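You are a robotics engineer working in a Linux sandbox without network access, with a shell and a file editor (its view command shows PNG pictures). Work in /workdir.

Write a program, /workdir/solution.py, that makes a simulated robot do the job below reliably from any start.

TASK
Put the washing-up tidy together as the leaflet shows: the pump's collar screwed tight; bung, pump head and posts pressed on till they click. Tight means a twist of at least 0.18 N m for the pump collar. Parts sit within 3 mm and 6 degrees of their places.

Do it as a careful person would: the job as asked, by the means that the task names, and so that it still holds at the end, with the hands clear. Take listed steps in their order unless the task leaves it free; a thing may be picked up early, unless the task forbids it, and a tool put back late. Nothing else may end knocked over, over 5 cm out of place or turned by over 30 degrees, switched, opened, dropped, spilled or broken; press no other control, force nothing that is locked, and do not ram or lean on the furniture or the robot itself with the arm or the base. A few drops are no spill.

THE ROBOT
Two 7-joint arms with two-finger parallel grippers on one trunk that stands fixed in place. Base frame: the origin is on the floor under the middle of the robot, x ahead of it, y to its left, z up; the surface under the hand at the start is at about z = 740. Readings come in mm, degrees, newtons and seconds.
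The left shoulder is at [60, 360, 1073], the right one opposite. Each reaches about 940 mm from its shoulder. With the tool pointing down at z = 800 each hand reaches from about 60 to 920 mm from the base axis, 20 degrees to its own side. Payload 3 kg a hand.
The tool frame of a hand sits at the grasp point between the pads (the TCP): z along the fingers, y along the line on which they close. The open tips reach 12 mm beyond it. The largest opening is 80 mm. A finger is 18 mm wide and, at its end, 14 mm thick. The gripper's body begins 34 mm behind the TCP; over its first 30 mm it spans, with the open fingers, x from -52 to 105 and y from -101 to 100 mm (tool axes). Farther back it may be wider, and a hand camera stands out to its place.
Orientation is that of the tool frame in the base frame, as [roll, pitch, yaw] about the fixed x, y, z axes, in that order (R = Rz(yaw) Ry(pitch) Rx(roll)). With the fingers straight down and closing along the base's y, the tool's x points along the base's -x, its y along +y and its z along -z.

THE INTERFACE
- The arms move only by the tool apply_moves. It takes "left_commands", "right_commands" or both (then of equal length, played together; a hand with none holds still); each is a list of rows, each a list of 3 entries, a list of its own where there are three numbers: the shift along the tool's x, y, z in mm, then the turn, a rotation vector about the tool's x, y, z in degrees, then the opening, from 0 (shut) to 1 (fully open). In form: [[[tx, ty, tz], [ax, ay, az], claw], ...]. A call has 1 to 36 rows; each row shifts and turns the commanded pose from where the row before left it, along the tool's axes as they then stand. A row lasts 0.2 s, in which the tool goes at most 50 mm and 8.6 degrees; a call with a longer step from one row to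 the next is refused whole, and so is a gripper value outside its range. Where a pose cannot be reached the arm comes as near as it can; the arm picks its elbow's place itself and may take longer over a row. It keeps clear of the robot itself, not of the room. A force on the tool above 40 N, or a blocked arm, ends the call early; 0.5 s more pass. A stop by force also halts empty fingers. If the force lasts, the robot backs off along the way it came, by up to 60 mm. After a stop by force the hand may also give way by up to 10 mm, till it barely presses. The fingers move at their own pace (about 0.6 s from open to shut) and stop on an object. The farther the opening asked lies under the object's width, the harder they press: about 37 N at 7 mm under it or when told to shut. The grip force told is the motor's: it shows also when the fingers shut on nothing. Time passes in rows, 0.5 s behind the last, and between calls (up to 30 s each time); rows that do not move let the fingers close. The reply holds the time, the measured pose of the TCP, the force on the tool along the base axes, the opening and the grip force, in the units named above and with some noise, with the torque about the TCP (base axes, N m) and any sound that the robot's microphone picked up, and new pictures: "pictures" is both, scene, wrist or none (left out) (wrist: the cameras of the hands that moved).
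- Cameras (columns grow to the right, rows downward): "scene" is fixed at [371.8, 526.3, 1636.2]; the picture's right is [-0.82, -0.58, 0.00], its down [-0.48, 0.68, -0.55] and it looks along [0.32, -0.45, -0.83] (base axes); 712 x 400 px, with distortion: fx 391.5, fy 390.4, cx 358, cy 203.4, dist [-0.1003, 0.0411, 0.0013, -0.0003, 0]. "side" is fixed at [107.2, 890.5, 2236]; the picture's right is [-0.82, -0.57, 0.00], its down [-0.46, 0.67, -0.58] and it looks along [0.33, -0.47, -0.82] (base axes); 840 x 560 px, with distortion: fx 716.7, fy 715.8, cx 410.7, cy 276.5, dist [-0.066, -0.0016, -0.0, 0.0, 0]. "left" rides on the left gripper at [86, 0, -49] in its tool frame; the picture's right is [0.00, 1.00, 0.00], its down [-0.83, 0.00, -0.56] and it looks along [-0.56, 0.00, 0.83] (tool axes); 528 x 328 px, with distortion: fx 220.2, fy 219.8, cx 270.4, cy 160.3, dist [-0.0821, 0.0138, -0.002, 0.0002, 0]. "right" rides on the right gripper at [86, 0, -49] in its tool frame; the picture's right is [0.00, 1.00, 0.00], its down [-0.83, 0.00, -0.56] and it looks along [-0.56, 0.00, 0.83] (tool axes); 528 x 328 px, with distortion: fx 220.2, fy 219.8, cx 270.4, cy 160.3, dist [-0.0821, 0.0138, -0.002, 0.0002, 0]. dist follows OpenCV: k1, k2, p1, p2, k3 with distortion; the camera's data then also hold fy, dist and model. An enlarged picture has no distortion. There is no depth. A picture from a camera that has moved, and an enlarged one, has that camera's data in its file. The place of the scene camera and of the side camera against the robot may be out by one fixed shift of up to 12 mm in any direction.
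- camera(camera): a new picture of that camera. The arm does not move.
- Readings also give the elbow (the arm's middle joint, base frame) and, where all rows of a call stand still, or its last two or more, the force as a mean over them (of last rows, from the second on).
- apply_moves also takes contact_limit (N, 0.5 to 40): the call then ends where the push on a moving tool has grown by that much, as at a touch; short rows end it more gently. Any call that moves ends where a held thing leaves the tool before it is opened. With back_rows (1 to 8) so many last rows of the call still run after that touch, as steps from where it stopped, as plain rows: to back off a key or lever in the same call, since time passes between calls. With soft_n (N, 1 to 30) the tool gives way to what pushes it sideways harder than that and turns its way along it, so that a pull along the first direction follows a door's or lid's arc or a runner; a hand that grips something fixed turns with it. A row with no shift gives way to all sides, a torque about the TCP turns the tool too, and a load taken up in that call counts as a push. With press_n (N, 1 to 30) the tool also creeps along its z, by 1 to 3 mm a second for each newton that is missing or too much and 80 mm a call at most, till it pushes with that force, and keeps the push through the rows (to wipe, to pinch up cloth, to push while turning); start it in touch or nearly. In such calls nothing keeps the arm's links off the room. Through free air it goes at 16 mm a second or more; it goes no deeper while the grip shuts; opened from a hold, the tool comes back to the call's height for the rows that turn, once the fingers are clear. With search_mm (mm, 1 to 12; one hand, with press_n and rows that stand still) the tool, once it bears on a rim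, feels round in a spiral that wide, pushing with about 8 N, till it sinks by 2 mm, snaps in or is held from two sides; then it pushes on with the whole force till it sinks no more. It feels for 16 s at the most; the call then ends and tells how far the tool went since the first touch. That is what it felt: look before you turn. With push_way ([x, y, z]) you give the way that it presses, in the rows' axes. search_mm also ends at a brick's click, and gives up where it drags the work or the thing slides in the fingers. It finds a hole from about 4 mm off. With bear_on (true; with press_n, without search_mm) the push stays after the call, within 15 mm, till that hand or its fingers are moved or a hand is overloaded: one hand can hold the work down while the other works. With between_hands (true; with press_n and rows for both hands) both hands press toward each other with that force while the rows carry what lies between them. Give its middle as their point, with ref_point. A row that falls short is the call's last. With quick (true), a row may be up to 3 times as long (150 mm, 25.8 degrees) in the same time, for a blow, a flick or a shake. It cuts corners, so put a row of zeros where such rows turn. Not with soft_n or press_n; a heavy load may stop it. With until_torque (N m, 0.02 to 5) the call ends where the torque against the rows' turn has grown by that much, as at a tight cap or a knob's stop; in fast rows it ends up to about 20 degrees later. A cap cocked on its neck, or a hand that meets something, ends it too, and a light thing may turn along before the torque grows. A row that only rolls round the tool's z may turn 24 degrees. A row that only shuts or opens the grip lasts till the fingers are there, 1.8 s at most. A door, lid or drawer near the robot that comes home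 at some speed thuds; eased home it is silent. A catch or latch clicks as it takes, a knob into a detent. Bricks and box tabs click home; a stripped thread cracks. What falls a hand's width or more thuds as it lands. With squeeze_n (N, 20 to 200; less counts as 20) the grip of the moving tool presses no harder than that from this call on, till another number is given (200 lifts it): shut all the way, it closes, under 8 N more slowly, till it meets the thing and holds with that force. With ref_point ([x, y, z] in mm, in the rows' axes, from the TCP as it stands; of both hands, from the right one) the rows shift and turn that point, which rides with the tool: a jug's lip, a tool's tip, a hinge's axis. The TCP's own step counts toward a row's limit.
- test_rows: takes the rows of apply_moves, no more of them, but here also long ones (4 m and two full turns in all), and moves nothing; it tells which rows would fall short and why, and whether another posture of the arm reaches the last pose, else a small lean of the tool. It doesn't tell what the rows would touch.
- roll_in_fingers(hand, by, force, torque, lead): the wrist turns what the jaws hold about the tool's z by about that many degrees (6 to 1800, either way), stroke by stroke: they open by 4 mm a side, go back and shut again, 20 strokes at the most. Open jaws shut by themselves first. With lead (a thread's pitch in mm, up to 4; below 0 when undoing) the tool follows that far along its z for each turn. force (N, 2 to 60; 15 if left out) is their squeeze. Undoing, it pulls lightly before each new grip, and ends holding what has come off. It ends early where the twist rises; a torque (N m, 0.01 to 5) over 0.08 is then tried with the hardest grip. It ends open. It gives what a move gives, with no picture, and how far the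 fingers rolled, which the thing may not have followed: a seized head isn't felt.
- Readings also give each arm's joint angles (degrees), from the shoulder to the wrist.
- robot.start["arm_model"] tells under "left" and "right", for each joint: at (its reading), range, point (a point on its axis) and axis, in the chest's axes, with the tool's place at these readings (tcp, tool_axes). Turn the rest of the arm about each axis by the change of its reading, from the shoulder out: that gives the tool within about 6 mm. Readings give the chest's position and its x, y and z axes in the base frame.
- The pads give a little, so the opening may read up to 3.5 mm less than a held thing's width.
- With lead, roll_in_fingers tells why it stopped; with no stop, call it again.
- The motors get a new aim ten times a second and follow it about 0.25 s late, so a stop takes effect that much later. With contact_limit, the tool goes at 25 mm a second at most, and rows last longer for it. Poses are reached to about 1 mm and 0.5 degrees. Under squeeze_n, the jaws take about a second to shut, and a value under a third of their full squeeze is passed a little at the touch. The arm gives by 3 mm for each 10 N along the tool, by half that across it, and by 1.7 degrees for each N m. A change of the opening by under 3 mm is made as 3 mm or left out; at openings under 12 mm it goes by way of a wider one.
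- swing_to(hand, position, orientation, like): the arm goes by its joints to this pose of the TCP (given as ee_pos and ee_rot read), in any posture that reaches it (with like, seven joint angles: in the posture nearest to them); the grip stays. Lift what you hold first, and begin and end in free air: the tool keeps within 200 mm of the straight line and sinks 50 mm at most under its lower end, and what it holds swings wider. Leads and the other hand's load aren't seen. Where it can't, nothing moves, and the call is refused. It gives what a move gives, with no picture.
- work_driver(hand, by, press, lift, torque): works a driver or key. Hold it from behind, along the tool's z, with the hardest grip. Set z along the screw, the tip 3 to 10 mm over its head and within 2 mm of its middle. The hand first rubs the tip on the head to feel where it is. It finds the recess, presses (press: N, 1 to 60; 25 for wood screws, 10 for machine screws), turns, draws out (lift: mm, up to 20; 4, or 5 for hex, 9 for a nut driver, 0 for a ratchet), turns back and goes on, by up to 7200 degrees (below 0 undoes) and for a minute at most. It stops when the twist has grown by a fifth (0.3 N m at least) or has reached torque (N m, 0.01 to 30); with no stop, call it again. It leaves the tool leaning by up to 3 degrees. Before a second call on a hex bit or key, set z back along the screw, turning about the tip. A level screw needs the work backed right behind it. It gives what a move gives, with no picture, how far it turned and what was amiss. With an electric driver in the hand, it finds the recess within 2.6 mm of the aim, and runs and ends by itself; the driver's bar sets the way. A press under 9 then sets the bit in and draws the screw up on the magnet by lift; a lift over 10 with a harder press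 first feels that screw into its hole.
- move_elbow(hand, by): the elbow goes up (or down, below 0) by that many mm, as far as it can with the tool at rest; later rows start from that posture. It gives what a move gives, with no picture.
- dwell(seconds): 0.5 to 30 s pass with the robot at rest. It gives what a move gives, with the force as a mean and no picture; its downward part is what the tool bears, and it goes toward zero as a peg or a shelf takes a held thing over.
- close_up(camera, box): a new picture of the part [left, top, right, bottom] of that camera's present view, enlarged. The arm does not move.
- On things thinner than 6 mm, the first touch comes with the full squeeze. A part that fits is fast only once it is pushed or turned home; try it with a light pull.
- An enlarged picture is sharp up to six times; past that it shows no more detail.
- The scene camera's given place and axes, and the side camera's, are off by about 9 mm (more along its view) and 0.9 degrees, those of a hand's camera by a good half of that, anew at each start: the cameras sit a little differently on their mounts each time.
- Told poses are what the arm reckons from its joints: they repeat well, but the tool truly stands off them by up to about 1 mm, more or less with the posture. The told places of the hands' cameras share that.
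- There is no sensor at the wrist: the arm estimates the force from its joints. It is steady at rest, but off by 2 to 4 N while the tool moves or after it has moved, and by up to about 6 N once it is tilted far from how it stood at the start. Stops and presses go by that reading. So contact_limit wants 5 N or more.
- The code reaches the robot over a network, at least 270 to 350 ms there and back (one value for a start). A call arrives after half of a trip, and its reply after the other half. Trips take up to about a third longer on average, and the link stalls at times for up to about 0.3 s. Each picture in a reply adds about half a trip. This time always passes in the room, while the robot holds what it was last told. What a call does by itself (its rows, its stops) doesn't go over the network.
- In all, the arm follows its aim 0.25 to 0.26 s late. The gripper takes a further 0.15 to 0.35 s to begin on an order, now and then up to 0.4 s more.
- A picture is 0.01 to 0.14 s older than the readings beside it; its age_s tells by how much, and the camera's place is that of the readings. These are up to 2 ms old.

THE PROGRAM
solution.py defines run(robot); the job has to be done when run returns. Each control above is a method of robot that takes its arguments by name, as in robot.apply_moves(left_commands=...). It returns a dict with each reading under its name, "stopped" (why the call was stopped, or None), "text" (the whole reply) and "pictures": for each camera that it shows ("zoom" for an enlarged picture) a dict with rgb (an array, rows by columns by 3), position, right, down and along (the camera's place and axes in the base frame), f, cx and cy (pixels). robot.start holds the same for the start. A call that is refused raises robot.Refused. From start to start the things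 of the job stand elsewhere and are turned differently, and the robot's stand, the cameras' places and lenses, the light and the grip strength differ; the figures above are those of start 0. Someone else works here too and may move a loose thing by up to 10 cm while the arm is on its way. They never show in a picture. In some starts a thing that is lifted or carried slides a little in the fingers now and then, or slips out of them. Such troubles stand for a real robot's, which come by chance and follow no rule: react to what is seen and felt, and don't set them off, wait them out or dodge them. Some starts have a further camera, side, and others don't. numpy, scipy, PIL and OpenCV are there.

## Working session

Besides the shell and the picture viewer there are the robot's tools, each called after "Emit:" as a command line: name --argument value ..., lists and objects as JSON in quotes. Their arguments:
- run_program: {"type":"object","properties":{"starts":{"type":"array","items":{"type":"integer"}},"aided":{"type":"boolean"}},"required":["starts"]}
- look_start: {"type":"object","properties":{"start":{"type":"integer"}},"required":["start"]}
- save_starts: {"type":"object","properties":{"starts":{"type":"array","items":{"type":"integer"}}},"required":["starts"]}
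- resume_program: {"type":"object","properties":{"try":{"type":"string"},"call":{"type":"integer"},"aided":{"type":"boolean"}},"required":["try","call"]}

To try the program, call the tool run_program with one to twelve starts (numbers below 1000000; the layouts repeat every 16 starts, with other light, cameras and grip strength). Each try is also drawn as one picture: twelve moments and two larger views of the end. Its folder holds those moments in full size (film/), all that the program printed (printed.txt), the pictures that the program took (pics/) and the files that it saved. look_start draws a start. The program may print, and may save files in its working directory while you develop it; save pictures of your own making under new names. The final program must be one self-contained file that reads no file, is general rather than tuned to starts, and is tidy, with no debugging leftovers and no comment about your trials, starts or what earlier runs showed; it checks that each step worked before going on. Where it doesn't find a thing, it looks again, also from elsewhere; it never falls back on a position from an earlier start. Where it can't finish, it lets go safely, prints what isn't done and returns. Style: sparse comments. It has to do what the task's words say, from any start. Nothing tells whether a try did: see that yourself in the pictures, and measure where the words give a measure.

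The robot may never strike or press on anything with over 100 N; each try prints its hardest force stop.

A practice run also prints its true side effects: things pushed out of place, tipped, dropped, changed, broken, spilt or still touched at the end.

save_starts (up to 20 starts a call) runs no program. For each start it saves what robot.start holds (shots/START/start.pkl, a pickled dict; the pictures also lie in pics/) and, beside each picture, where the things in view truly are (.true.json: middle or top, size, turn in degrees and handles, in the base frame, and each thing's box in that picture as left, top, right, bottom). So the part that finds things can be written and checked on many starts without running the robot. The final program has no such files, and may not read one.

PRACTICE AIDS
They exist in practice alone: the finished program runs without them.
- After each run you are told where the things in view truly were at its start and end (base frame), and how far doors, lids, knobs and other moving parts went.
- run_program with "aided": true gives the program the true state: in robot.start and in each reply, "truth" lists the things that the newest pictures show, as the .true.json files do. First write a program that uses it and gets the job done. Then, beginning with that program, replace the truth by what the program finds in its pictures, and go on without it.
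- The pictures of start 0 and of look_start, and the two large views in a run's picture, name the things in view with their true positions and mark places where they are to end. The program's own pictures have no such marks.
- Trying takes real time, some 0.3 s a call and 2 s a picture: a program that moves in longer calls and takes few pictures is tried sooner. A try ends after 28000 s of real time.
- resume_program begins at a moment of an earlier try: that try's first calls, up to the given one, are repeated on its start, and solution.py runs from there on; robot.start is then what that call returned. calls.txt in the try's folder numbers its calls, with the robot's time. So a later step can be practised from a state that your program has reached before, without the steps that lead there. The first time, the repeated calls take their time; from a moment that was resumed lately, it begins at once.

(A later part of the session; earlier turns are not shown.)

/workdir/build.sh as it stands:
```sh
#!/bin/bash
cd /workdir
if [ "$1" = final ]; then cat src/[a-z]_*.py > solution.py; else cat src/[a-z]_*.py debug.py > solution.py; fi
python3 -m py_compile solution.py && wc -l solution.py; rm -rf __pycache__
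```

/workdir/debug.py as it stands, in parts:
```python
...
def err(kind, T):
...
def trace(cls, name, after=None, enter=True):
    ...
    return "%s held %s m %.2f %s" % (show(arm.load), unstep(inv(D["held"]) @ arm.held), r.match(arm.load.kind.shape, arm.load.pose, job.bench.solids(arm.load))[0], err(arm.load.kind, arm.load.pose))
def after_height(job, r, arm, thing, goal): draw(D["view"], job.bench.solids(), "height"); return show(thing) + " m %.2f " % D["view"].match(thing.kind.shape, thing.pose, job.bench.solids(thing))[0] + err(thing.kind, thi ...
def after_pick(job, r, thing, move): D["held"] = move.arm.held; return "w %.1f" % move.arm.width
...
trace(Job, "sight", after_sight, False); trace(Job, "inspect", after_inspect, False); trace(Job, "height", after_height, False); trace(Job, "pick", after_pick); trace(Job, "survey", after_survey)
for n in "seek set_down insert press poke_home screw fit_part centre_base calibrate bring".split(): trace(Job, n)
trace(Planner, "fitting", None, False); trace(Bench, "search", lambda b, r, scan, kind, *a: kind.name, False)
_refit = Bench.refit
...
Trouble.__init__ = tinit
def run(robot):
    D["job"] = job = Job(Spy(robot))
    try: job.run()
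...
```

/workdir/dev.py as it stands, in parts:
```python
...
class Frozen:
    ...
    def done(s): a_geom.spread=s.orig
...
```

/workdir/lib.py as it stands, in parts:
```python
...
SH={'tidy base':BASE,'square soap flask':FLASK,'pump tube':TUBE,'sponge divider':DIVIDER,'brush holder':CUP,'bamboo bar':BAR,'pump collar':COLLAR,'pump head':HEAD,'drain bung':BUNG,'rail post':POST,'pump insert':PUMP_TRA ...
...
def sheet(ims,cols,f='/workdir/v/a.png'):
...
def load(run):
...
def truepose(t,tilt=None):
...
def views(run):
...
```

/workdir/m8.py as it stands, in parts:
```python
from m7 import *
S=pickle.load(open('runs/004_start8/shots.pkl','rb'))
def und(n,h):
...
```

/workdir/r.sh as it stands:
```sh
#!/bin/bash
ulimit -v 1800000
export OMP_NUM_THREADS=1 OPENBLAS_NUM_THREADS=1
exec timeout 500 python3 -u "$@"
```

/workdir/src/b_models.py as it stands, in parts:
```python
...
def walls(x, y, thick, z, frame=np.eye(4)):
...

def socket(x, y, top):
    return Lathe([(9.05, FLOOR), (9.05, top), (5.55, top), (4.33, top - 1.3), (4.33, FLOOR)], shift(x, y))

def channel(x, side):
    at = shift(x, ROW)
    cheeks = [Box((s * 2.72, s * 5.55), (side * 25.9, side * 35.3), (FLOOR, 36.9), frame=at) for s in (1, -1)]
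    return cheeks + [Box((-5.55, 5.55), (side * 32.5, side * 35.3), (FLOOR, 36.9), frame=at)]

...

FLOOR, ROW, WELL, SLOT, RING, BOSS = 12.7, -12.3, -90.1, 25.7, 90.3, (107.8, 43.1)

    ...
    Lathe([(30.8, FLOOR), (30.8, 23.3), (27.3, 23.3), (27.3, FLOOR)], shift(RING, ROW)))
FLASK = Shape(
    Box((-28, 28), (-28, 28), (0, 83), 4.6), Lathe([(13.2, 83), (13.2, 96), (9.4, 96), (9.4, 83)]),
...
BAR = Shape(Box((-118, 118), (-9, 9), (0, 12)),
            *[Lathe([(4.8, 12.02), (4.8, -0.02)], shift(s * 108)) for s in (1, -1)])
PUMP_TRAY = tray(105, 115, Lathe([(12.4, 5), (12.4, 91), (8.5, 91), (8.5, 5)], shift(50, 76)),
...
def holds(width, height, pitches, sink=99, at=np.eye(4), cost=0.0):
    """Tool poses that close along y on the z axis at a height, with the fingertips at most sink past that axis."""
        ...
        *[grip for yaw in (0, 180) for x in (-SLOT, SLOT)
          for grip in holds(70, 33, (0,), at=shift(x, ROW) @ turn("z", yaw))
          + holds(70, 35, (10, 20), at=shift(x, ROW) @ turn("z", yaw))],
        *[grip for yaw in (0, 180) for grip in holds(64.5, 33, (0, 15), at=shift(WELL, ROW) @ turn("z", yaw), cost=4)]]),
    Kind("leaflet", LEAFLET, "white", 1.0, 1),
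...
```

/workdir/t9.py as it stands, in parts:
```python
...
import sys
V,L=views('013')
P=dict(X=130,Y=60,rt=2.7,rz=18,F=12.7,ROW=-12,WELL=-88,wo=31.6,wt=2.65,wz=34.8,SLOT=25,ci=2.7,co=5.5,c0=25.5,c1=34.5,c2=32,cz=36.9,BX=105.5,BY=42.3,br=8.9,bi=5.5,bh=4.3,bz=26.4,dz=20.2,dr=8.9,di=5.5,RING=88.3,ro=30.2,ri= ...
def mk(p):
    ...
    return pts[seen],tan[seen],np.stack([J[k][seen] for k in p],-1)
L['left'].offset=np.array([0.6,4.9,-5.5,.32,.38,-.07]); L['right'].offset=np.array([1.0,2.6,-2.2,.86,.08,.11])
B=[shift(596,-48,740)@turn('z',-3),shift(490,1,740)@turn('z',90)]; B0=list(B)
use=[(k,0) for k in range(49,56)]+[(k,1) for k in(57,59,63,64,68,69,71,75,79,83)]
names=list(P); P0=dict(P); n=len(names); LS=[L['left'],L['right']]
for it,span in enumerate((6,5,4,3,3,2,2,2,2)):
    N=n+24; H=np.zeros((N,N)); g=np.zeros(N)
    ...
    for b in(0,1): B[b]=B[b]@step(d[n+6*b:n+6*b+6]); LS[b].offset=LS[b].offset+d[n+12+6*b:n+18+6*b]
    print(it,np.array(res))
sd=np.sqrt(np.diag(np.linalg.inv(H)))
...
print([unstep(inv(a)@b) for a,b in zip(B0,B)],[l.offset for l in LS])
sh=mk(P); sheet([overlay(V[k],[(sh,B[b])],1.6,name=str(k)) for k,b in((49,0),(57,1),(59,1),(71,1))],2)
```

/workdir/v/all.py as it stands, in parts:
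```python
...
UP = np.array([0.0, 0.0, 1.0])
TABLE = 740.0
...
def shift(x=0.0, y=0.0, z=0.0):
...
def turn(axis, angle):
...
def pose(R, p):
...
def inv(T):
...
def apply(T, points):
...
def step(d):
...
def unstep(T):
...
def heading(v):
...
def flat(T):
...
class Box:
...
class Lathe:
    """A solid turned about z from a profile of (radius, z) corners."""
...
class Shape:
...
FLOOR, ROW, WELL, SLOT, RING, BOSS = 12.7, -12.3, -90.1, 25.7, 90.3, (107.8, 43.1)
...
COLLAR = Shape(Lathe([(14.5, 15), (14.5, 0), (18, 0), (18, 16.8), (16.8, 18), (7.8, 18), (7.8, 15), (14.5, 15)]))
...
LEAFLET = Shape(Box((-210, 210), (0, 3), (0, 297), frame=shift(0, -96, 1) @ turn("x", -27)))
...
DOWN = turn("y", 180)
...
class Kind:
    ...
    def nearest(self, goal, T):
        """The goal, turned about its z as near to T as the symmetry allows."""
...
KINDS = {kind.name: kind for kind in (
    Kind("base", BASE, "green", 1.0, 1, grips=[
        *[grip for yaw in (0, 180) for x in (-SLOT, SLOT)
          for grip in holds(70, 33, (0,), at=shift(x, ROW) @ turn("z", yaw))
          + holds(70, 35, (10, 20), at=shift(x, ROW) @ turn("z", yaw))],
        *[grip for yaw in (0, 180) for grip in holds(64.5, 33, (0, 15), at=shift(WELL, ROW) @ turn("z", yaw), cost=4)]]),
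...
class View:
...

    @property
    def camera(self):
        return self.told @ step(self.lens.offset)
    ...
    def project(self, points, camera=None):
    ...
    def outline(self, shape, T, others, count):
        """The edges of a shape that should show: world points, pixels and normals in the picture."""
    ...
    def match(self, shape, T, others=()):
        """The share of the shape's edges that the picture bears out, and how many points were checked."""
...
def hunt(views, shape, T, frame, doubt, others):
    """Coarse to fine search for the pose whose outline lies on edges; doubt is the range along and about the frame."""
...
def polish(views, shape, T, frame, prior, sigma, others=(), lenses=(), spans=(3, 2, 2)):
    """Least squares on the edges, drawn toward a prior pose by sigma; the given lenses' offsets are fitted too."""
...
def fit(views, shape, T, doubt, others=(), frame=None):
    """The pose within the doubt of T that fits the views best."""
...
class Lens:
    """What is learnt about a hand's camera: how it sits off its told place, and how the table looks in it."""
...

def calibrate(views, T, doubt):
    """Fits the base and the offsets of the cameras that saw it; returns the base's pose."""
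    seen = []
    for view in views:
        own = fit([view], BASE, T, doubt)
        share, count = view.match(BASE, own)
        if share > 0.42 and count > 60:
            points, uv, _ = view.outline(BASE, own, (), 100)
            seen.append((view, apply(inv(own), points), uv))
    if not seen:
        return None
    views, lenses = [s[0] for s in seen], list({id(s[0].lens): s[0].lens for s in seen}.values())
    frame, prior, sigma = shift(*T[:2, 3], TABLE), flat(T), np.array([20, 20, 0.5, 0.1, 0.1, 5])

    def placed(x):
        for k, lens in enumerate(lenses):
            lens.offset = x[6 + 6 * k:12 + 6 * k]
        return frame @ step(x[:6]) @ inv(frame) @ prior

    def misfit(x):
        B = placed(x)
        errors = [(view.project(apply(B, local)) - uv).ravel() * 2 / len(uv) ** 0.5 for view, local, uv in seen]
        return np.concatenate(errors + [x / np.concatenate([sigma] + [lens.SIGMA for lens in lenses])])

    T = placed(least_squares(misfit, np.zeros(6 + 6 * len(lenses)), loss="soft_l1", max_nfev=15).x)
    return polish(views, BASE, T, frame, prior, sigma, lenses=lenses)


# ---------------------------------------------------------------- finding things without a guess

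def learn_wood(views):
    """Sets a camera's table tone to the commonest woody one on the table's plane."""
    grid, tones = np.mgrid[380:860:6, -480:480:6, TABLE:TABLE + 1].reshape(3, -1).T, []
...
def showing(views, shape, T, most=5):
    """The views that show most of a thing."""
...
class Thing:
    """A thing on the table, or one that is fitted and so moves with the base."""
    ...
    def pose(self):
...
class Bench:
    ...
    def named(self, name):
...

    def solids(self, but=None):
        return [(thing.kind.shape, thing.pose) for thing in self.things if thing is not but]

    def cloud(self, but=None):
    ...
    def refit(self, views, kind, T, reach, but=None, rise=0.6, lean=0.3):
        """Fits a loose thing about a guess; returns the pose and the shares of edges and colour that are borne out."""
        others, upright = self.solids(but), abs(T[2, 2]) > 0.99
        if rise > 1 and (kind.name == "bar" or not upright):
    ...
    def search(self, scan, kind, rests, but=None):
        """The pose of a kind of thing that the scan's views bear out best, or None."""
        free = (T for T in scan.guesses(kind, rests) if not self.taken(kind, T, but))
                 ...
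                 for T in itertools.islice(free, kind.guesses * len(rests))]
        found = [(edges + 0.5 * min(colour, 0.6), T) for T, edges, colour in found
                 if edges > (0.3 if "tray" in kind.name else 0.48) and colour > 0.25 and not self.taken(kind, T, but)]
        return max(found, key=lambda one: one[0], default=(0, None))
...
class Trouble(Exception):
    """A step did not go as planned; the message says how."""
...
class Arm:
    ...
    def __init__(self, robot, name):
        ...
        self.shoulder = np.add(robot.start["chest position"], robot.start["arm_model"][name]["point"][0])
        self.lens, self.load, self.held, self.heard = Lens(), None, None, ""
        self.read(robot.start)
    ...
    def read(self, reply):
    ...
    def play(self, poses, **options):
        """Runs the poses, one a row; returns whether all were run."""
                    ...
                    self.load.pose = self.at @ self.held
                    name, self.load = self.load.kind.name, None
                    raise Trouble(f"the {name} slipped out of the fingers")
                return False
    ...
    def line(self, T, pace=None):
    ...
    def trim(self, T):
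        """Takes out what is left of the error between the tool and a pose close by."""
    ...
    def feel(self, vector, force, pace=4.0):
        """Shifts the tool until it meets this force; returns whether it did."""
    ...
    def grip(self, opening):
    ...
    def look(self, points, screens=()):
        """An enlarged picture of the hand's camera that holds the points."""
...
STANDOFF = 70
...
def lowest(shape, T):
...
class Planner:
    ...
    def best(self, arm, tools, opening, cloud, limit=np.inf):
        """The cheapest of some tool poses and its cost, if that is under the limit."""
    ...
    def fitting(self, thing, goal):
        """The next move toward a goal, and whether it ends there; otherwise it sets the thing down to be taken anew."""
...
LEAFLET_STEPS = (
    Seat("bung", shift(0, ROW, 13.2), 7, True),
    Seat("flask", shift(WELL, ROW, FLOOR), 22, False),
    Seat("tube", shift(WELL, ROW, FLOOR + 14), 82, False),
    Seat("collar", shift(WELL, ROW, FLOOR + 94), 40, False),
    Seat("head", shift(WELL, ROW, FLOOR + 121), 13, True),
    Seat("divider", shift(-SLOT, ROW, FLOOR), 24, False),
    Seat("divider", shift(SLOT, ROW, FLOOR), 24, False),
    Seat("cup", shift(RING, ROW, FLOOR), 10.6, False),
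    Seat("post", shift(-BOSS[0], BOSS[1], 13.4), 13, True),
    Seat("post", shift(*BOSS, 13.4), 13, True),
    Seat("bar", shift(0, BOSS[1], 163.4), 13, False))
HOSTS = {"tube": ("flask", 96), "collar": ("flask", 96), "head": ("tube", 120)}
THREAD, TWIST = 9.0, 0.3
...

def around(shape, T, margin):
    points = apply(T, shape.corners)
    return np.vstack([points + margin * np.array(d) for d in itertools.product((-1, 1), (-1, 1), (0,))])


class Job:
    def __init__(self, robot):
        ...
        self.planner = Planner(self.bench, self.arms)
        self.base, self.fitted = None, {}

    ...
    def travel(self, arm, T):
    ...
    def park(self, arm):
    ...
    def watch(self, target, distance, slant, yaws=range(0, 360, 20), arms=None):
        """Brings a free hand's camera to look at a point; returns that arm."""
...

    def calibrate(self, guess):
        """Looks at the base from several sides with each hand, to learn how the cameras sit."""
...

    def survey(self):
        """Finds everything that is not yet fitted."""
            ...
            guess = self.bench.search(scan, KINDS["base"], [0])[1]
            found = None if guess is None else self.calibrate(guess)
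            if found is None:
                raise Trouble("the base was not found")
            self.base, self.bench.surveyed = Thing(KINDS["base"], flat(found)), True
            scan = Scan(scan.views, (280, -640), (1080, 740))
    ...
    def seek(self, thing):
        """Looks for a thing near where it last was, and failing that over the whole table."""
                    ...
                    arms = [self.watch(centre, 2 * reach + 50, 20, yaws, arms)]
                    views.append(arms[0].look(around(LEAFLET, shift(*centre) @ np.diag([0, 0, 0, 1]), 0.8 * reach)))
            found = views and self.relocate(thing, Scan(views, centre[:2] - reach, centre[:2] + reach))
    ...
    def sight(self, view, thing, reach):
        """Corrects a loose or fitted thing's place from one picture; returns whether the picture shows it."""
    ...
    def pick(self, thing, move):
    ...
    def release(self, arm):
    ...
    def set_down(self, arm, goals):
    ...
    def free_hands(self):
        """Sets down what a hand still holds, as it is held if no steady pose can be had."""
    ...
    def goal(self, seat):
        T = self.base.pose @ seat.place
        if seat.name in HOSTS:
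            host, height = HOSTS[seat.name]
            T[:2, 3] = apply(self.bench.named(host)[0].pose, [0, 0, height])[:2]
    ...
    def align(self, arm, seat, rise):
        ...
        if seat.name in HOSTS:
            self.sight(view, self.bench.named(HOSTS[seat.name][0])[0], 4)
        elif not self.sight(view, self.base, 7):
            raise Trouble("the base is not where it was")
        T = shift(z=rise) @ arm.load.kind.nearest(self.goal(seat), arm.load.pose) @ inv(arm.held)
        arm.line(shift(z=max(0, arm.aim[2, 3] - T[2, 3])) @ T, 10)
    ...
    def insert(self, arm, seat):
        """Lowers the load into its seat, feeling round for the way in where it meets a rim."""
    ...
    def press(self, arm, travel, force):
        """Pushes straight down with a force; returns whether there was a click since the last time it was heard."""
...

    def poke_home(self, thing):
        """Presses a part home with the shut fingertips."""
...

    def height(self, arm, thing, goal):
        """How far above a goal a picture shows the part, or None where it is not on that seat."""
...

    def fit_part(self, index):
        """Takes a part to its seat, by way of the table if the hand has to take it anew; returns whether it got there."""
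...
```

```bash
cd /workdir && cat > t10.py <<'EOF'
import sys
src=open('t9.py').read()
head=src[:src.index("L['left'].offset=np.array")].replace("V,L=views('013')","")
exec(head)
V,L,tr=load('004_start8')
L['left'].offset=np.array([-2.66,-2.81,-1.66+float(sys.argv[1]),-.37,.2,-.11]); L['right'].offset=np.array([-1.62,4.35,-6.24+float(sys.argv[1]),-.14,.36,-.12])
for v in V.values(): v.d=dict(load=None)
B=[shift(596.1,-48.3,740)@turn('z',-3.13),np.eye(4)]; B0=list(B)
use=[(k,0) for k in V if k[0] in 'RL' and (k[-1]=='w' or k[1] in '0246')]
print([(k,round(np.linalg.norm(V[k].camera[:3,3]-B[0][:3,3]))) for k,_ in use if k[-1]=='w'])
if float(sys.argv[1])==0:
    for k in 'X Y ROW WELL wo SLOT c0 c1 c2 BX BY RING ro ri fx fy'.split(): P[k]*=1.022
exec(src[src.index('names=list(P)'):src.index('sh=mk(P); sheet')].replace('print(it,np.array(res))','print(it,np.mean(res))').replace('(6,5,4,3,3,2,2,2,2)','(6,5,4,3,3,2,2)'))
EOF
./r.sh t10.py 0 & ./r.sh t10.py 5 > v/o5.txt; wait; cat v/o5.txt
```

```text
[('R0w', 305), ('R1w', 297), ('R2w', 296), ('R3w', 305), ('R4w', 313), ('R5w', 296), ('R6w', 297), ('L0w', 299), ('L1w', 290), ('L2w', 300), ('L3w', 307), ('L4w', 291)]
0 0.5164674211336974
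1 0.6051744248358394
2 0.6601716979223416
3 0.719535314564928
4 0.7481685318343426
5 0.7897899395625624
6 0.7997230086027743
X=130.54(0.36) Y=59.77(0.17) rt=2.57(0.02) rz=19.45(0.19) F=14.15(0.19) ROW=-12.23(0.04) WELL=-89.06(0.25) wo=31.83(0.09) wt=2.53(0.03) wz=35.82(0.21) SLOT=25.35(0.07) ci=2.68(0.03) co=5.49(0.02) c0=25.62(0.08) c1=34.70(0.10) c2=32.38(0.10) cz=37.77(0.21) BX=106.35(0.30) BY=42.55(0.13) br=8.91(0.04) bi=4.72(0.08) bh=4.42(0.05) bz=27.72(0.22) dz=21.57(0.22) dr=8.91(0.04) di=5.43(0.07) RING=89.17(0.25) ro=30.34(0.09) ri=26.98(0.08) rh=24.99(0.21) fx=127.98(0.35) fy=59.29(0.18)
[array([-0.15,  0.5 , -0.56, -0.07, -0.01, -0.05]), array([0., 0., 0., 0., 0., 0.])] [array([-1.93, -2.72,  1.84, -0.32,  0.07, -0.08]), array([-1.36,  4.11, -2.43, -0.26,  0.3 , -0.07])]
[('R0w', 300), ('R1w', 292), ('R2w', 291), ('R3w', 300), ('R4w', 309), ('R5w', 291), ('R6w', 293), ('L0w', 294), ('L1w', 285), ('L2w', 295), ('L3w', 303), ('L4w', 286)]
0 0.5319828678292815
1 0.654844934383002
2 0.7335471876757325
3 0.790954607726499
4 0.8051849803191153
5 0.8342271164901084
6 0.8407197574181255
X=130.75(0.37) Y=59.77(0.17) rt=2.54(0.02) rz=18.93(0.22) F=13.51(0.22) ROW=-12.05(0.04) WELL=-89.13(0.25) wo=31.82(0.09) wt=2.56(0.03) wz=35.43(0.23) SLOT=25.36(0.07) ci=2.70(0.03) co=5.46(0.02) c0=25.54(0.08) c1=34.83(0.10) c2=32.11(0.10) cz=37.54(0.23) BX=106.39(0.30) BY=42.65(0.13) br=8.89(0.04) bi=4.46(0.07) bh=4.38(0.05) bz=27.26(0.24) dz=21.31(0.24) dr=8.92(0.04) di=5.53(0.05) RING=89.31(0.25) ro=30.34(0.09) ri=26.96(0.08) rh=24.56(0.23) fx=128.26(0.36) fy=59.38(0.19)
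[array([-0.19,  0.63, -0.24,  0.04, -0.04, -0.25]), array([0., 0., 0., 0., 0., 0.])] [array([-1.27, -2.8 ,  1.67, -0.31, -0.08,  0.1 ]), array([-0.86,  5.32, -2.35, -0.06,  0.18,  0.09])]
```

```bash
cd /workdir && python3 - <<'EOF'
import re
p='src/b_models.py'; s=open(p).read()
s=s.replace('''def socket(x, y, top):
    return Lathe([(9.05, FLOOR), (9.05, top), (5.55, top), (4.33, top - 1.3), (4.33, FLOOR)], shift(x, y))''','''def socket(x, y, top, mouth):
    return Lathe([(8.85, FLOOR), (8.85, top), (mouth, top), (4.3, top - 1.3), (4.3, FLOOR)], shift(x, y))''')
s=s.replace('''    cheeks = [Box((s * 2.72, s * 5.55), (side * 25.9, side * 35.3), (FLOOR, 36.9), frame=at) for s in (1, -1)]
    return cheeks + [Box((-5.55, 5.55), (side * 32.5, side * 35.3), (FLOOR, 36.9), frame=at)]''','''    cheeks = [Box((s * 2.55, s * 5.25), (side * 25.1, side * 34.3), (FLOOR, 36.6), frame=at) for s in (1, -1)]
    return cheeks + [Box((-5.25, 5.25), (side * 31.7, side * 34.3), (FLOOR, 36.6), frame=at)]''')
a=s.index('FLOOR, ROW, WELL'); b=s.index('FLASK = Shape(')
s=s[:a]+'''FLOOR, ROW, WELL, SLOT, RING, BOSS = 13.0, -12.0, -88.0, 25.0, 88.0, (105.0, 42.0)

BASE = Shape(
    Box((-127, 127), (-58.6, 58.6), (0, FLOOR), 1.5), *walls(128.95, 58.95, 2.7, (FLOOR - 1, 18)),
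    *walls(31.45, 31.45, 2.7, (FLOOR, 34.4), shift(WELL, ROW)),
    *[solid for x in (-SLOT, SLOT) for side in (1, -1) for solid in channel(x, side)],
    socket(-BOSS[0], BOSS[1], 26.5, 4.6), socket(*BOSS, 26.5, 4.6), socket(0, ROW, 20.7, 5.3),
    Lathe([(29.9, FLOOR), (29.9, 23.9), (26.65, 23.9), (26.65, FLOOR)], shift(RING, ROW)))
'''+s[b:]
s=s.replace('shift(s * 108))','shift(s * BOSS[0]))').replace('holds(70, 33','holds(68.6, 33').replace('holds(70, 35','holds(68.6, 35').replace('holds(64.5, 33','holds(63, 33')
open(p,'w').write(s)
EOF
cat > t8.py <<'EOF'
from lib import *
V,L=views('013')
L['left'].offset=np.array([1.78,4.75,-5.33,.36,.25,-.1]); L['right'].offset=np.array([.36,1.19,-1.14,.56,.14,.13])
tr={}
for v in list(V.values())[:54]:
    for t in v.d['truth']:
        if t['name'] in SH: tr[(t['name'],tuple(np.round(np.array(t['centre'])/20)))]=t
items=[(SH[t['name']],truepose(t)) for t in tr.values()]
for (sh,T),t in zip(items,tr.values()):
    vs=showing(list(V.values())[24:56],sh,T); oth=[i for i in items if i[1] is not T]
    F=fit(vs,sh,T,[3,3,3,.2,.2,1],oth); print(t['name'],unstep(inv(T)@F),[round(v.match(sh,F,oth)[0],2) for v in vs],[v.n for v in vs])
def ov(k): 
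    v=V[k]; im=cv2.resize(v.rgb[:,:,::-1],None,fx=1.6,fy=1.6,interpolation=cv2.INTER_CUBIC)
    for sh,T in items:
        _,uv,_=v.outline(sh,T,[i for i in items if i[1] is not T],900)
        for u in np.round((uv+.5)*1.6-.5).astype(int): im[u[1],u[0]]=(255,0,255)
    return im[::-1,::-1]
sheet([ov(k) for k in(55,54,29,41)],2)
EOF
./r.sh t8.py
```

```text
tidy base [ 0.72  0.2   0.04 -0.02  0.   -0.29] [np.float64(0.75), np.float64(0.79), np.float64(0.75), np.float64(0.81), np.float64(0.84)] [54, 55, 49, 50, 53]
square soap flask [ 0.49 -0.16 -0.13 -0.04 -0.04  0.48] [np.float64(0.82), np.float64(0.76), np.float64(0.85), np.float64(0.82), np.float64(0.9)] [30, 28, 44, 34, 48]
pump tube [-0.46  0.09 -0.02 -0.01 -0.   -0.  ] [np.float64(0.81), np.float64(0.77), np.float64(0.84), np.float64(0.81), np.float64(0.72)] [31, 29, 32, 30, 40]
sponge divider [ 0.14  1.   -0.64  0.   -0.   -0.07] [np.float64(0.95), np.float64(0.73), np.float64(0.85), np.float64(0.88), np.float64(0.69)] [41, 48, 38, 26, 47]
sponge divider [ 0.37  0.79 -0.48 -0.   -0.01 -0.08] [np.float64(0.73), np.float64(0.85), np.float64(0.72), np.float64(0.86), np.float64(0.96)] [48, 41, 46, 38, 26]
brush holder [-0.07  0.84  0.23  0.02  0.01 -0.  ] [np.float64(0.95), np.float64(0.94), np.float64(0.88), np.float64(0.92), np.float64(0.92)] [43, 38, 51, 29, 53]
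bamboo bar [ 0.62  0.09 -1.18 -0.01  0.03 -0.38] [np.float64(0.69), np.float64(0.71), np.float64(0.85), np.float64(0.84), np.float64(0.71)] [47, 37, 25, 51, 53]
pump collar [ 0.38 -0.08 -0.65 -0.   -0.    0.  ] [np.float64(0.98), np.float64(0.92), np.float64(0.82), np.float64(0.81), np.float64(0.88)] [31, 34, 28, 40, 51]
pump head [ 0.3  -0.85 -0.58 -0.   -0.   -0.28] [np.float64(0.84), np.float64(0.75), np.float64(0.69), np.float64(0.6), np.float64(0.64)] [29, 28, 34, 40, 43]
drain bung [-0.17 -0.06 -0.41  0.   -0.    0.  ] [np.float64(0.83), np.float64(0.76), np.float64(0.75), np.float64(0.85), np.float64(0.62)] [31, 29, 28, 34, 40]
rail post [-0.02  0.82 -1.76  0.01 -0.   -0.  ] [np.float64(0.78), np.float64(0.6), np.float64(0.79), np.float64(0.73), np.float64(0.95)] [42, 48, 46, 38, 41]
rail post [ 0.15  0.97 -1.77  0.02  0.01  0.  ] [np.float64(0.67), np.float64(0.77), np.float64(0.73), np.float64(0.56), np.float64(0.78)] [42, 46, 38, 41, 26]
rail insert [-0.58 -0.15  1.65  0.01 -0.05 -0.43] [np.float64(0.63), np.float64(0.76), np.float64(0.67), np.float64(0.69), np.float64(0.64)] [41, 38, 46, 26, 48]
pump insert [ 0.42  0.7  -0.09 -0.02  0.01  0.2 ] [np.float64(0.68), np.float64(0.83), np.float64(0.76), np.float64(0.5), np.float64(0.58)] [31, 33, 27, 40, 29]
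tidy leaflet [-0.09  1.1   1.83 -0.02 -0.04  0.15] [np.float64(0.99), np.float64(0.85), np.float64(0.92), np.float64(0.83), np.float64(1.0)] [48, 26, 44, 42, 49]
```

View /workdir/v/a.png

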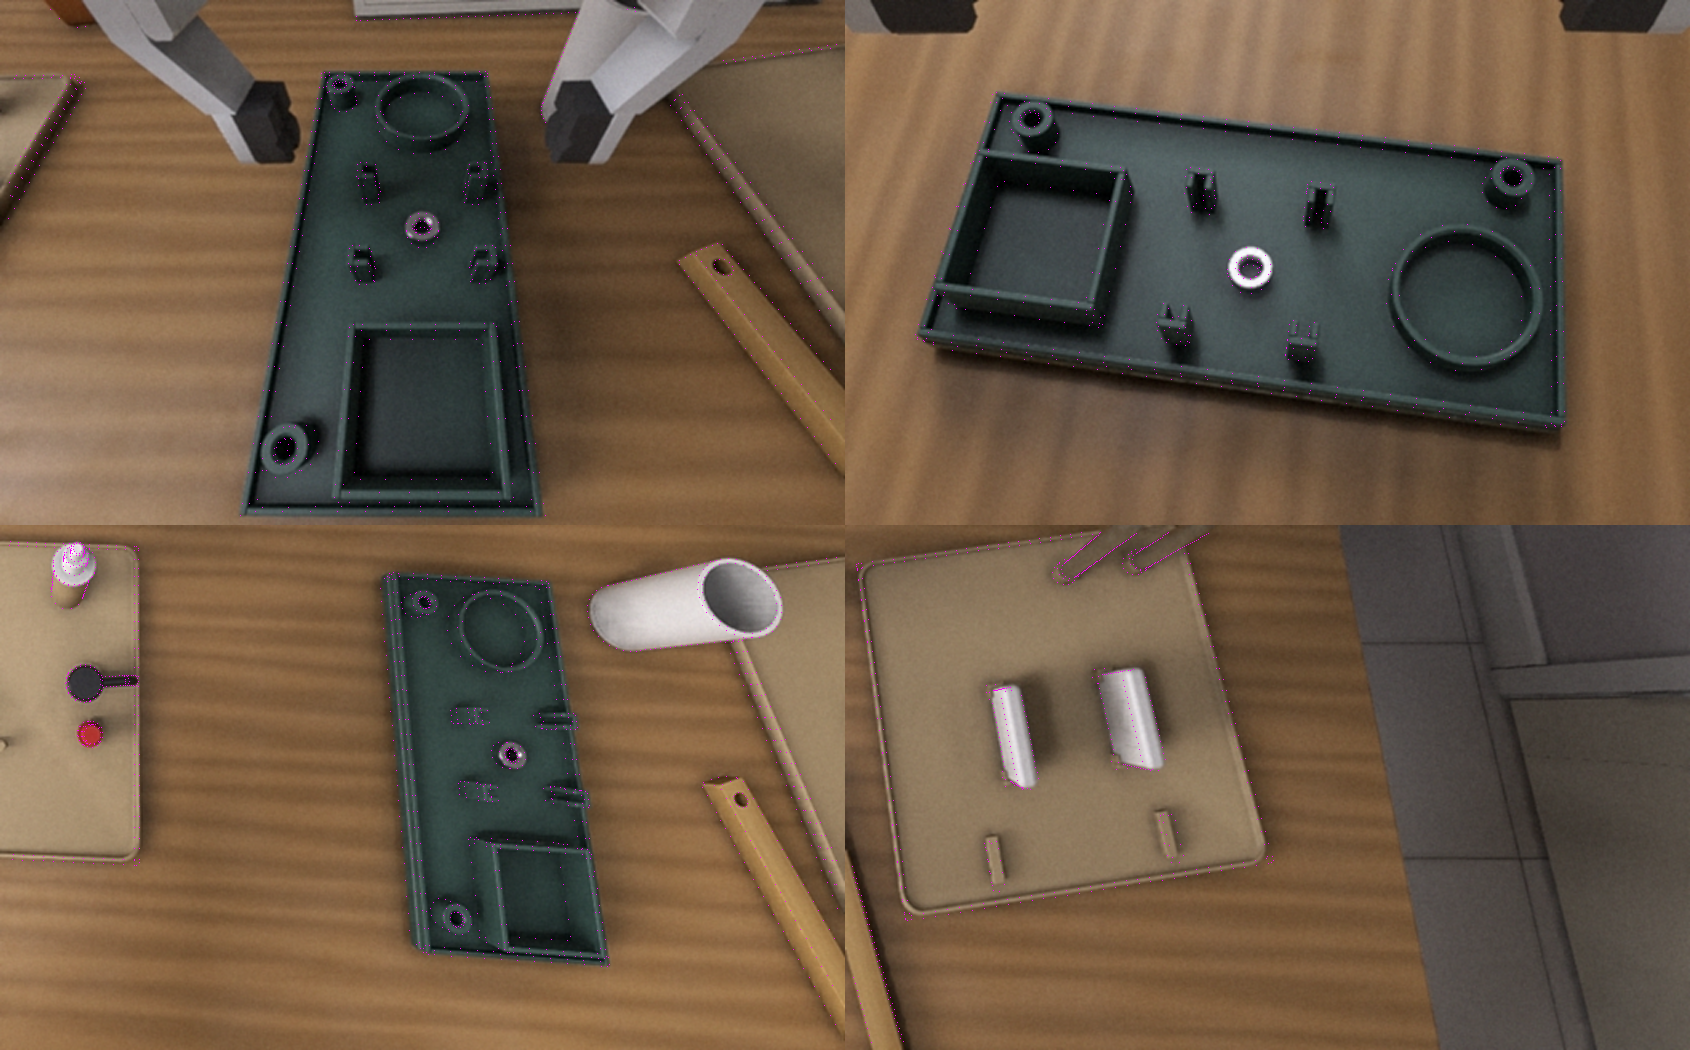

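```bash
cd /workdir && python3 - <<'EOF'
def sub(p,*pairs):
    s=open(p).read()
    for a,b in zip(pairs[::2],pairs[1::2]):
        assert s.count(a)==1,(s.count(a),a)
        s=s.replace(a,b)
    open(p,'w').write(s)
open('ed.py','w').write('''def sub(p,*pairs):
    p='/workdir/'+(p if p.endswith('.py') else __import__('glob').glob('/workdir/src/'+p+'_*.py')[0][9:])
    s=open(p).read()
    for a,b in zip(pairs[::2],pairs[1::2]):
        assert s.count(a)==1,(s.count(a),a)
        s=s.replace(a,b)
    open(p,'w').write(s)
def between(p,a,b,new):
    p='/workdir/'+(p if p.endswith('.py') else __import__('glob').glob('/workdir/src/'+p+'_*.py')[0][9:])
    s=open(p).read(); assert s.count(a)==1,(s.count(a),a); i=s.index(a); j=s.index(b,i) if b else len(s)
    open(p,'w').write(s[:i]+new+s[j:])
''')
from ed import sub,between
sub('d','''    def solids(self, but=None):
        return [(thing.kind.shape, thing.pose) for thing in self.things if thing is not but]
''','''    def solids(self, but=None, at=None):
        """Shapes and poses of all things but one; what is fitted to that one goes with it to the pose at."""
        return [(thing.kind.shape, at @ thing.local if at is not None and but and thing.base is but else thing.pose)
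                for thing in self.things if thing is not but]
''','others, upright = self.solids(but), abs','others, upright = self.solids(but, T), abs',
'''        found = [(edges + 0.5 * min(colour, 0.6), T) for T, edges, colour in found
                 if edges > (0.3 if "tray" in kind.name else 0.48) and colour''','''        least = 0.3 if "tray" in kind.name or not self.surveyed else 0.48
        found = [(edges + 0.5 * min(colour, 0.6), T) for T, edges, colour in found
                 if edges > least and colour''',
'"""The pose of a kind of thing that the scan\'s views bear out best, or None."""','"""The worth and the pose of the guess that the scan\'s views bear out best; the pose may be None."""')
between('c','def calibrate(views, T, doubt):',None,'''def calibrate(views, T, doubt):
    """Fits the base and the offsets of the cameras that saw it; returns the base's pose, or None."""
    seen = []
    for view in views:
        own = fit([view], BASE, T, doubt)
        share, count = view.match(BASE, own)
        if share > 0.42 and count > 60:
            points, uv, _ = view.outline(BASE, own, (), 100)
            seen.append((view, apply(inv(own), points), uv))
    views, lenses = [s[0] for s in seen], list({id(s[0].lens): s[0].lens for s in seen}.values())
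    if len(lenses) < 2:
        return None
    frame, prior, sigma = shift(*T[:2, 3], TABLE), flat(T), np.array([20, 20, 0.3, 0.1, 0.1, 5])
    before = np.concatenate([np.zeros(6)] + [lens.offset for lens in lenses])

    def placed(x):
        for k, lens in enumerate(lenses):
            lens.offset = x[6 + 6 * k:12 + 6 * k]
        return frame @ step(x[:6]) @ inv(frame) @ prior

    def misfit(x):
        B = placed(x)
        errors = [(view.project(apply(B, local)) - uv).ravel() * 2 / len(uv) ** 0.5 for view, local, uv in seen]
        return np.concatenate(errors + [x / np.concatenate([sigma] + [lens.SIGMA for lens in lenses])])

    T = placed(least_squares(misfit, before, loss="soft_l1", max_nfev=15).x)
    T = polish(views, BASE, T, frame, prior, sigma, lenses=lenses)
    if np.percentile([view.match(BASE, T)[0] for view in views], 15) > 0.5:
        return flat(T)
    placed(before)
    return None
''')
sub('g','shift(0, ROW, 13.2), 7,','shift(0, ROW, 13.5), 7.2,','FLOOR + 121), 13','FLOOR + 121), 13','shift(-BOSS[0], BOSS[1], 13.4)','shift(-BOSS[0], BOSS[1], 13.5)','shift(*BOSS, 13.4)','shift(*BOSS, 13.5)','163.4), 13','163.5), 13','FLOOR), 10.6','FLOOR), 11',
'''def around(shape, T, margin):
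    points = apply(T, shape.corners)
    return np.vstack([points + margin * np.array(d) for d in itertools.product((-1, 1), (-1, 1), (0,))])
''','''def widened(points, margin):
    return np.vstack([points + margin * np.array(d) for d in itertools.product((-1, 1), (-1, 1), (0,))])


def around(shape, T, margin):
    return widened(apply(T, shape.corners), margin)
''','around(LEAFLET, shift(*centre) @ np.diag([0, 0, 0, 1]), 0.8 * reach)','widened(centre, 0.8 * reach)',
'self.base, self.fitted = None, {}','self.base, self.fitted, self.done = None, {}, set()',
'Thing(KINDS["base"], flat(found))','Thing(KINDS["base"], found)','self.calibrate(guess)\n','self.calibrate(guess, [320], 14)\n')
between('g','    def calibrate(self, guess):','    def survey','''    def calibrate(self, guess, distances, doubt):
        """Looks at the base from several sides with each hand, to learn how the cameras sit."""
        views = []
        for arm, yaw, distance in itertools.product(self.arms, (-70, 0, 70), distances):
            yaws = heading(guess[:3, 3] - arm.shoulder) + yaw + np.array([-10, 0, 10])
            with contextlib.suppress(Trouble):
                self.watch(guess[:3, 3], distance, 25, yaws, [arm])
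                views.append(arm.look(around(BASE, guess, 15)))
        return calibrate(views, guess, doubt * np.array([1, 1, 0.7, 0.09, 0.09, 0.2]))

    def recalibrate(self):
        """Near and far views at the place of work tell a camera's shift from its turn."""
        found = self.calibrate(self.base.pose, [175, 300], 5)
        if found is None:
            self.seek(self.base)
            raise Trouble("the cameras do not agree on the base")
        self.base.pose = found

''')
sub('g','''            self.sight(view, self.bench.named(HOSTS[seat.name][0])[0], 4)
        elif not self.sight(view, self.base, 7):
            raise Trouble("the base is not where it was")
''','''            host = self.bench.named(HOSTS[seat.name][0])[0]
        if not self.sight(view, host, 7 if host is self.base else 5):
            self.astray = True
            raise Trouble(f"the {host.kind.name} is not where it was")
''','''        if seat.name in HOSTS:
            host = self''','''        host = self.base
        if seat.name in HOSTS:
            host = self''','self.done = None, {}, set()','self.done, self.astray = None, {}, set(), False')
between('g','    def fit_part(self, index):','def run(robot)','''    def put(self, index):
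        """Takes a part to its seat, by way of the table if the hand has to take it anew; returns whether it got there."""
        seat = LEAFLET_STEPS[index]
        loose = [thing for thing in self.bench.named(seat.name) if thing.base is None]
        if not loose:
            self.survey()
            raise Trouble(f"the {seat.name} was not found")
        plans = []
        for thing in loose:
            try:
                plans.append((thing, *self.planner.fitting(thing, self.goal(seat))))
            except Trouble:
                if thing is loose[-1] and not plans:
                    self.seek(thing)
                    raise
        thing, move, direct = min(plans, key=lambda plan: plan[1].cost + 20 * (not plan[2]))
        arm = move.arm
        self.pick(thing, move)
        if not direct:
            self.set_down(arm, [move.put])
            return False
        arm.heard = ""
        self.insert(arm, seat)
        if seat.clicks and self.press(arm, 8, 28):
            self.done.add(index)
        self.release(arm)
        thing.attach(self.base)
        self.fitted[index] = thing
        return True

    def loosen(self, index):
        self.fitted.pop(index).attach(None)
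        self.done.discard(index)

    def secure(self, index):
        """Checks that a part that was let go is on its seat, and presses or screws it home."""
        seat, thing = LEAFLET_STEPS[index], self.fitted[index]
        height = self.height(index)
        if height is None:
            self.loosen(index)
            self.lost = [self.base, thing]
            raise Trouble(f"the {seat.name} is not seen in its place")
        if seat.name == "collar" and index not in self.done:
            self.screw(index)
            height = self.height(index)
        elif seat.clicks and index not in self.done:
            if self.poke_home(thing) or height < 1:
                self.done.add(index)
            height = self.height(index)
        elif height < 2.5:
            self.done.add(index)
        elif not seat.clicks:
            self.loosen(index)
        if index not in self.done or height is None or height > 2.5:
            self.done.discard(index)
            raise Trouble(f"the {seat.name} is not home")

    def fit_part(self, index):
        if index not in self.fitted and not self.put(index):
            return False
        self.secure(index)
        return True

    def attempt(self, action, tries):
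        """Tries an action until it works, each time with free hands and after looking for what went astray."""
        for _ in range(tries):
            try:
                self.free_hands()
                while self.lost:
                    self.seek(self.lost.pop(0))
                if action() is not False:
                    return True
            except (Trouble, self.robot.Refused) as trouble:
                print(f"Trying again: {trouble}")
                self.lost += [arm.dropped for arm in self.arms if arm.dropped]
                for arm in self.arms:
                    arm.dropped = None
        return False

    def let_go(self):
        """Leaves both hands empty and clear of the work."""
        self.attempt(lambda: None, 3)
        for arm in self.arms:
            with contextlib.suppress(Trouble, self.robot.Refused):
                if arm.load:
                    arm.feel([0, 0, TABLE - lowest(arm.load.kind.shape, arm.aim @ arm.held)], 7)
                    self.release(arm)
                self.park(arm)

    def run(self):
        if self.attempt(self.survey, 4):
            self.attempt(self.centre_base, 4)
            self.attempt(self.recalibrate, 2)
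            for index in range(len(LEAFLET_STEPS)):
                if not self.attempt(functools.partial(self.fit_part, index), 9):
                    break
        self.let_go()
        undone = [seat.name for index, seat in enumerate(LEAFLET_STEPS) if index not in self.done]
        print(f"Not done: {', '.join(undone)}." if undone else "The tidy is assembled.")


''')
sub('g','self.done, self.astray = None, {}, set(), False','self.done, self.lost = None, {}, set(), []','self.astray = True','self.lost.append(self.base)')
between('g','    def height(self, arm, thing, goal):','    def put(self','''    def height(self, index):
        """How far above its final place a picture shows a part, or None where it is not seen on its seat."""
        seat, thing = LEAFLET_STEPS[index], self.fitted[index]
        shape, others = thing.kind.shape, self.bench.solids(thing)
        goal = shift(z=-THREAD * (seat.name == "collar")) @ thing.kind.nearest(self.goal(seat), thing.pose)
        start = shift(z=np.clip(thing.pose[2, 3] - goal[2, 3], 0, 12)) @ goal
        top = apply(start, [0, 0, shape.corners[:, 2].max()])
        arm = min(self.arms, key=lambda arm: np.linalg.norm(arm.at[:3, 3] - top))
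        for yaws in (None, range(0, 180, 20), range(180, 360, 20)):
            if yaws:
                arm = self.watch(top, 170, 35, yaws)
            elif np.linalg.norm(arm.at[:3, 3] - top) > 130:
                continue
            view = arm.look(around(shape, start, 15))
            T = hunt([view], shape, start, start, [1.2, 1.2, 9, 1, 1, 3], others)
            T = polish([view], shape, T, start, start, np.array([0.4, 0.4, 9, 0.7, 0.7, 2]), others)
            if view.match(shape, T, others)[0] > 0.45:
                thing.pose = T
                return T[2, 3] - goal[2, 3]
        return None

    def screw(self, index):
        """Turns the collar down its thread and tightens it."""
        collar, T = self.fitted[index], self.goal(LEAFLET_STEPS[index])
        seated = T[2, 3] - THREAD + 19
        T[:3, 3] = collar.pose[:3, 3] + 19 * UP
        arm, T = self.handiest(T @ collar.kind.twins @ DOWN, 56, collar)
        arm.opening = 56
        self.travel(arm, shift(z=40) @ T)
        self.sight(arm.look(around(COLLAR, collar.pose, 15)), collar, 5)
        T[:2, 3] = collar.pose[:2, 3]
        for _ in range(6):
            arm.line(T)
            arm.trim(T)
            arm.read(self.robot.roll_in_fingers(hand=arm.name, by=360, force=15, torque=TWIST, lead=3))
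            arm.aim, arm.opening = arm.at, 56
            T = shift(z=max(arm.at[2, 3], seated) - T[2, 3]) @ T
            if "twist" in arm.stopped:
                break
        arm.line(T)
        arm.trim(T)
        arm.grip(0)
        rest = arm.twist
        for _ in range(20):
            arm.play([arm.aim @ turn("z", 2)] * 3)
            if arm.twist - rest > TWIST:
                self.done.add(index)
                break
        collar.pose = shift(z=seated - 19 - collar.pose[2, 3]) @ collar.pose
        self.release(arm)

''')
between('g','    def poke_home(self, thing):','    def height(','''    def handiest(self, tools, opening, thing):
        """The arm and the one of some tool poses with which a thing is best reached."""
        cloud = self.bench.cloud(thing)
        _, T, arm = min(((*self.planner.best(arm, tools, opening, cloud), arm) for arm in self.arms), key=lambda one: one[0])
        if T is None:
            raise Trouble(f"no hand can reach the {thing.kind.name}")
        return arm, T.copy()

    def poke_home(self, thing):
        """Presses a part home with the shut fingertips; returns whether it clicked."""
        top = shift(*apply(thing.pose, [0, 0, thing.kind.shape.corners[:, 2].max()]) + (12.3 + 8) * UP)
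        arm, T = self.handiest(top @ np.array([turn("z", yaw) for yaw in range(0, 360, 15)]) @ DOWN, 0, thing)
        arm.opening, arm.heard = 0, ""
        self.travel(arm, shift(z=12) @ T)
        arm.feel([0, 0, -24], 7)
        clicked = self.press(arm, 8, 33)
        arm.line(shift(z=STANDOFF) @ T)
        arm.grip(60)
        return clicked

''')
sub('d','''    @property
    def middle(self):''','''    def attach(self, base):
        T, self.base = self.pose, base
        self.pose = T

    @property
    def middle(self):''')
sub('e','self.lens, self.load, self.held, self.heard = Lens(), None, None, ""','self.lens, self.load, self.held, self.dropped, self.heard = Lens(), None, None, None, ""',
'''                    name, self.load = self.load.kind.name, None
                    raise Trouble(f"the {name} slipped out of the fingers")''','''                    self.dropped, self.load = self.load, None
                    raise Trouble(f"the {self.dropped.kind.name} slipped out of the fingers")''')
sub('debug.py','def after_height(job, r, arm, thing, goal): draw','def after_height(job, r, index): thing = job.fitted[index]; draw','centre_base calibrate bring','centre_base calibrate bring secure',
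'trace(Planner, "fitting"','trace(Job, "recalibrate", lambda job, r: " ".join(str(np.round(a.lens.offset, 2).tolist()) for a in job.arms) + err(job.base.kind, job.base.pose))\ntrace(Planner, "fitting"')
EOF
./build.sh
```

```text
1788 solution.py
```

Emit:
run_program --starts '[24]' --aided true

```text
start 24: the program ran to its end; ended at 935 s after 475 calls; force stops 0; side effects: none; picture: runs/014_start24/film.png
truly, at the start (base frame, mm): tidy base middle [596.0, -48.0, 758.0], turned -3.0 degrees; square soap flask middle [854.0, 213.0, 788.0], turned 6.0 degrees; pump tube middle [713.0, 250.0, 809.0], turned -92.0 degrees; sponge divider middle [603.0, -354.0, 777.0], turned -82.0 degrees; sponge divider middle [614.0, -433.0, 777.0], turned -82.0 degrees; brush holder middle [697.0, -180.0, 779.0], turned -118.0 degrees; bamboo bar middle [466.0, -253.0, 746.0], turned 18.0 degrees; pump collar middle [616.0, 344.0, 754.0], turned 6.0 degrees; pump head middle [644.0, 227.0, 759.0], turned 4.0 degrees; drain bung middle [608.0, 235.0, 759.0], turned -92.0 degrees; rail post middle [722.0, -409.0, 827.0], turned -82.0 degrees; rail post middle [729.0, -463.0, 827.0], turned -82.0 degrees; pump insert middle [639.0, 303.0, 785.0], turned -92.0 degrees; rail insert middle [624.0, -392.0, 749.0], turned -82.0 degrees
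truly, at the end (base frame, mm): tidy base middle [490.0, 1.0, 758.0], turned 90.0 degrees; square soap flask middle [502.0, -88.0, 801.0], turned -89.0 degrees; pump tube middle [501.0, -88.0, 827.0], turned -70.0 degrees; sponge divider middle [502.0, -25.0, 785.0], turned -90.0 degrees; sponge divider middle [501.0, 26.0, 785.0], turned -90.0 degrees; brush holder middle [502.0, 89.0, 792.0], turned -36.0 degrees; bamboo bar middle [466.0, -253.0, 746.0], turned 18.0 degrees; pump collar middle [502.0, -88.0, 847.0], turned 20.0 degrees; pump head middle [514.0, -88.0, 887.0], turned 91.0 degrees; drain bung middle [502.0, 1.0, 767.0], turned -115.0 degrees; rail post middle [691.0, 45.0, 821.0], turned 46.0 degrees; rail post middle [448.0, -104.0, 836.0], turned 0.0 degrees; rail insert middle [624.0, -392.0, 749.0], turned -82.0 degrees; pump insert middle [639.0, 302.0, 785.0], turned -92.0 degrees
Trying again: the flask was not where it had been seen
Trying again: the divider is not home
Trying again: the base is not where it was
Trying again: the left arm cannot get to [693.  44. 949.]
Trying again: the left arm cannot get to [693.  44. 949.]
Trying again: the left arm cannot get to [693.  44. 949.]
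Trying again: the left arm cannot get to [693.  44. 949.]
Trying again: the left arm cannot get to [693.  44. 949.]
Trying again: the left arm cannot get to [693.  44. 949.]
Trying again: the left arm cannot get to [693.  44. 949.]
Trying again: the left arm cannot get to [693.  44. 949.]
Not done: post, bar.
```

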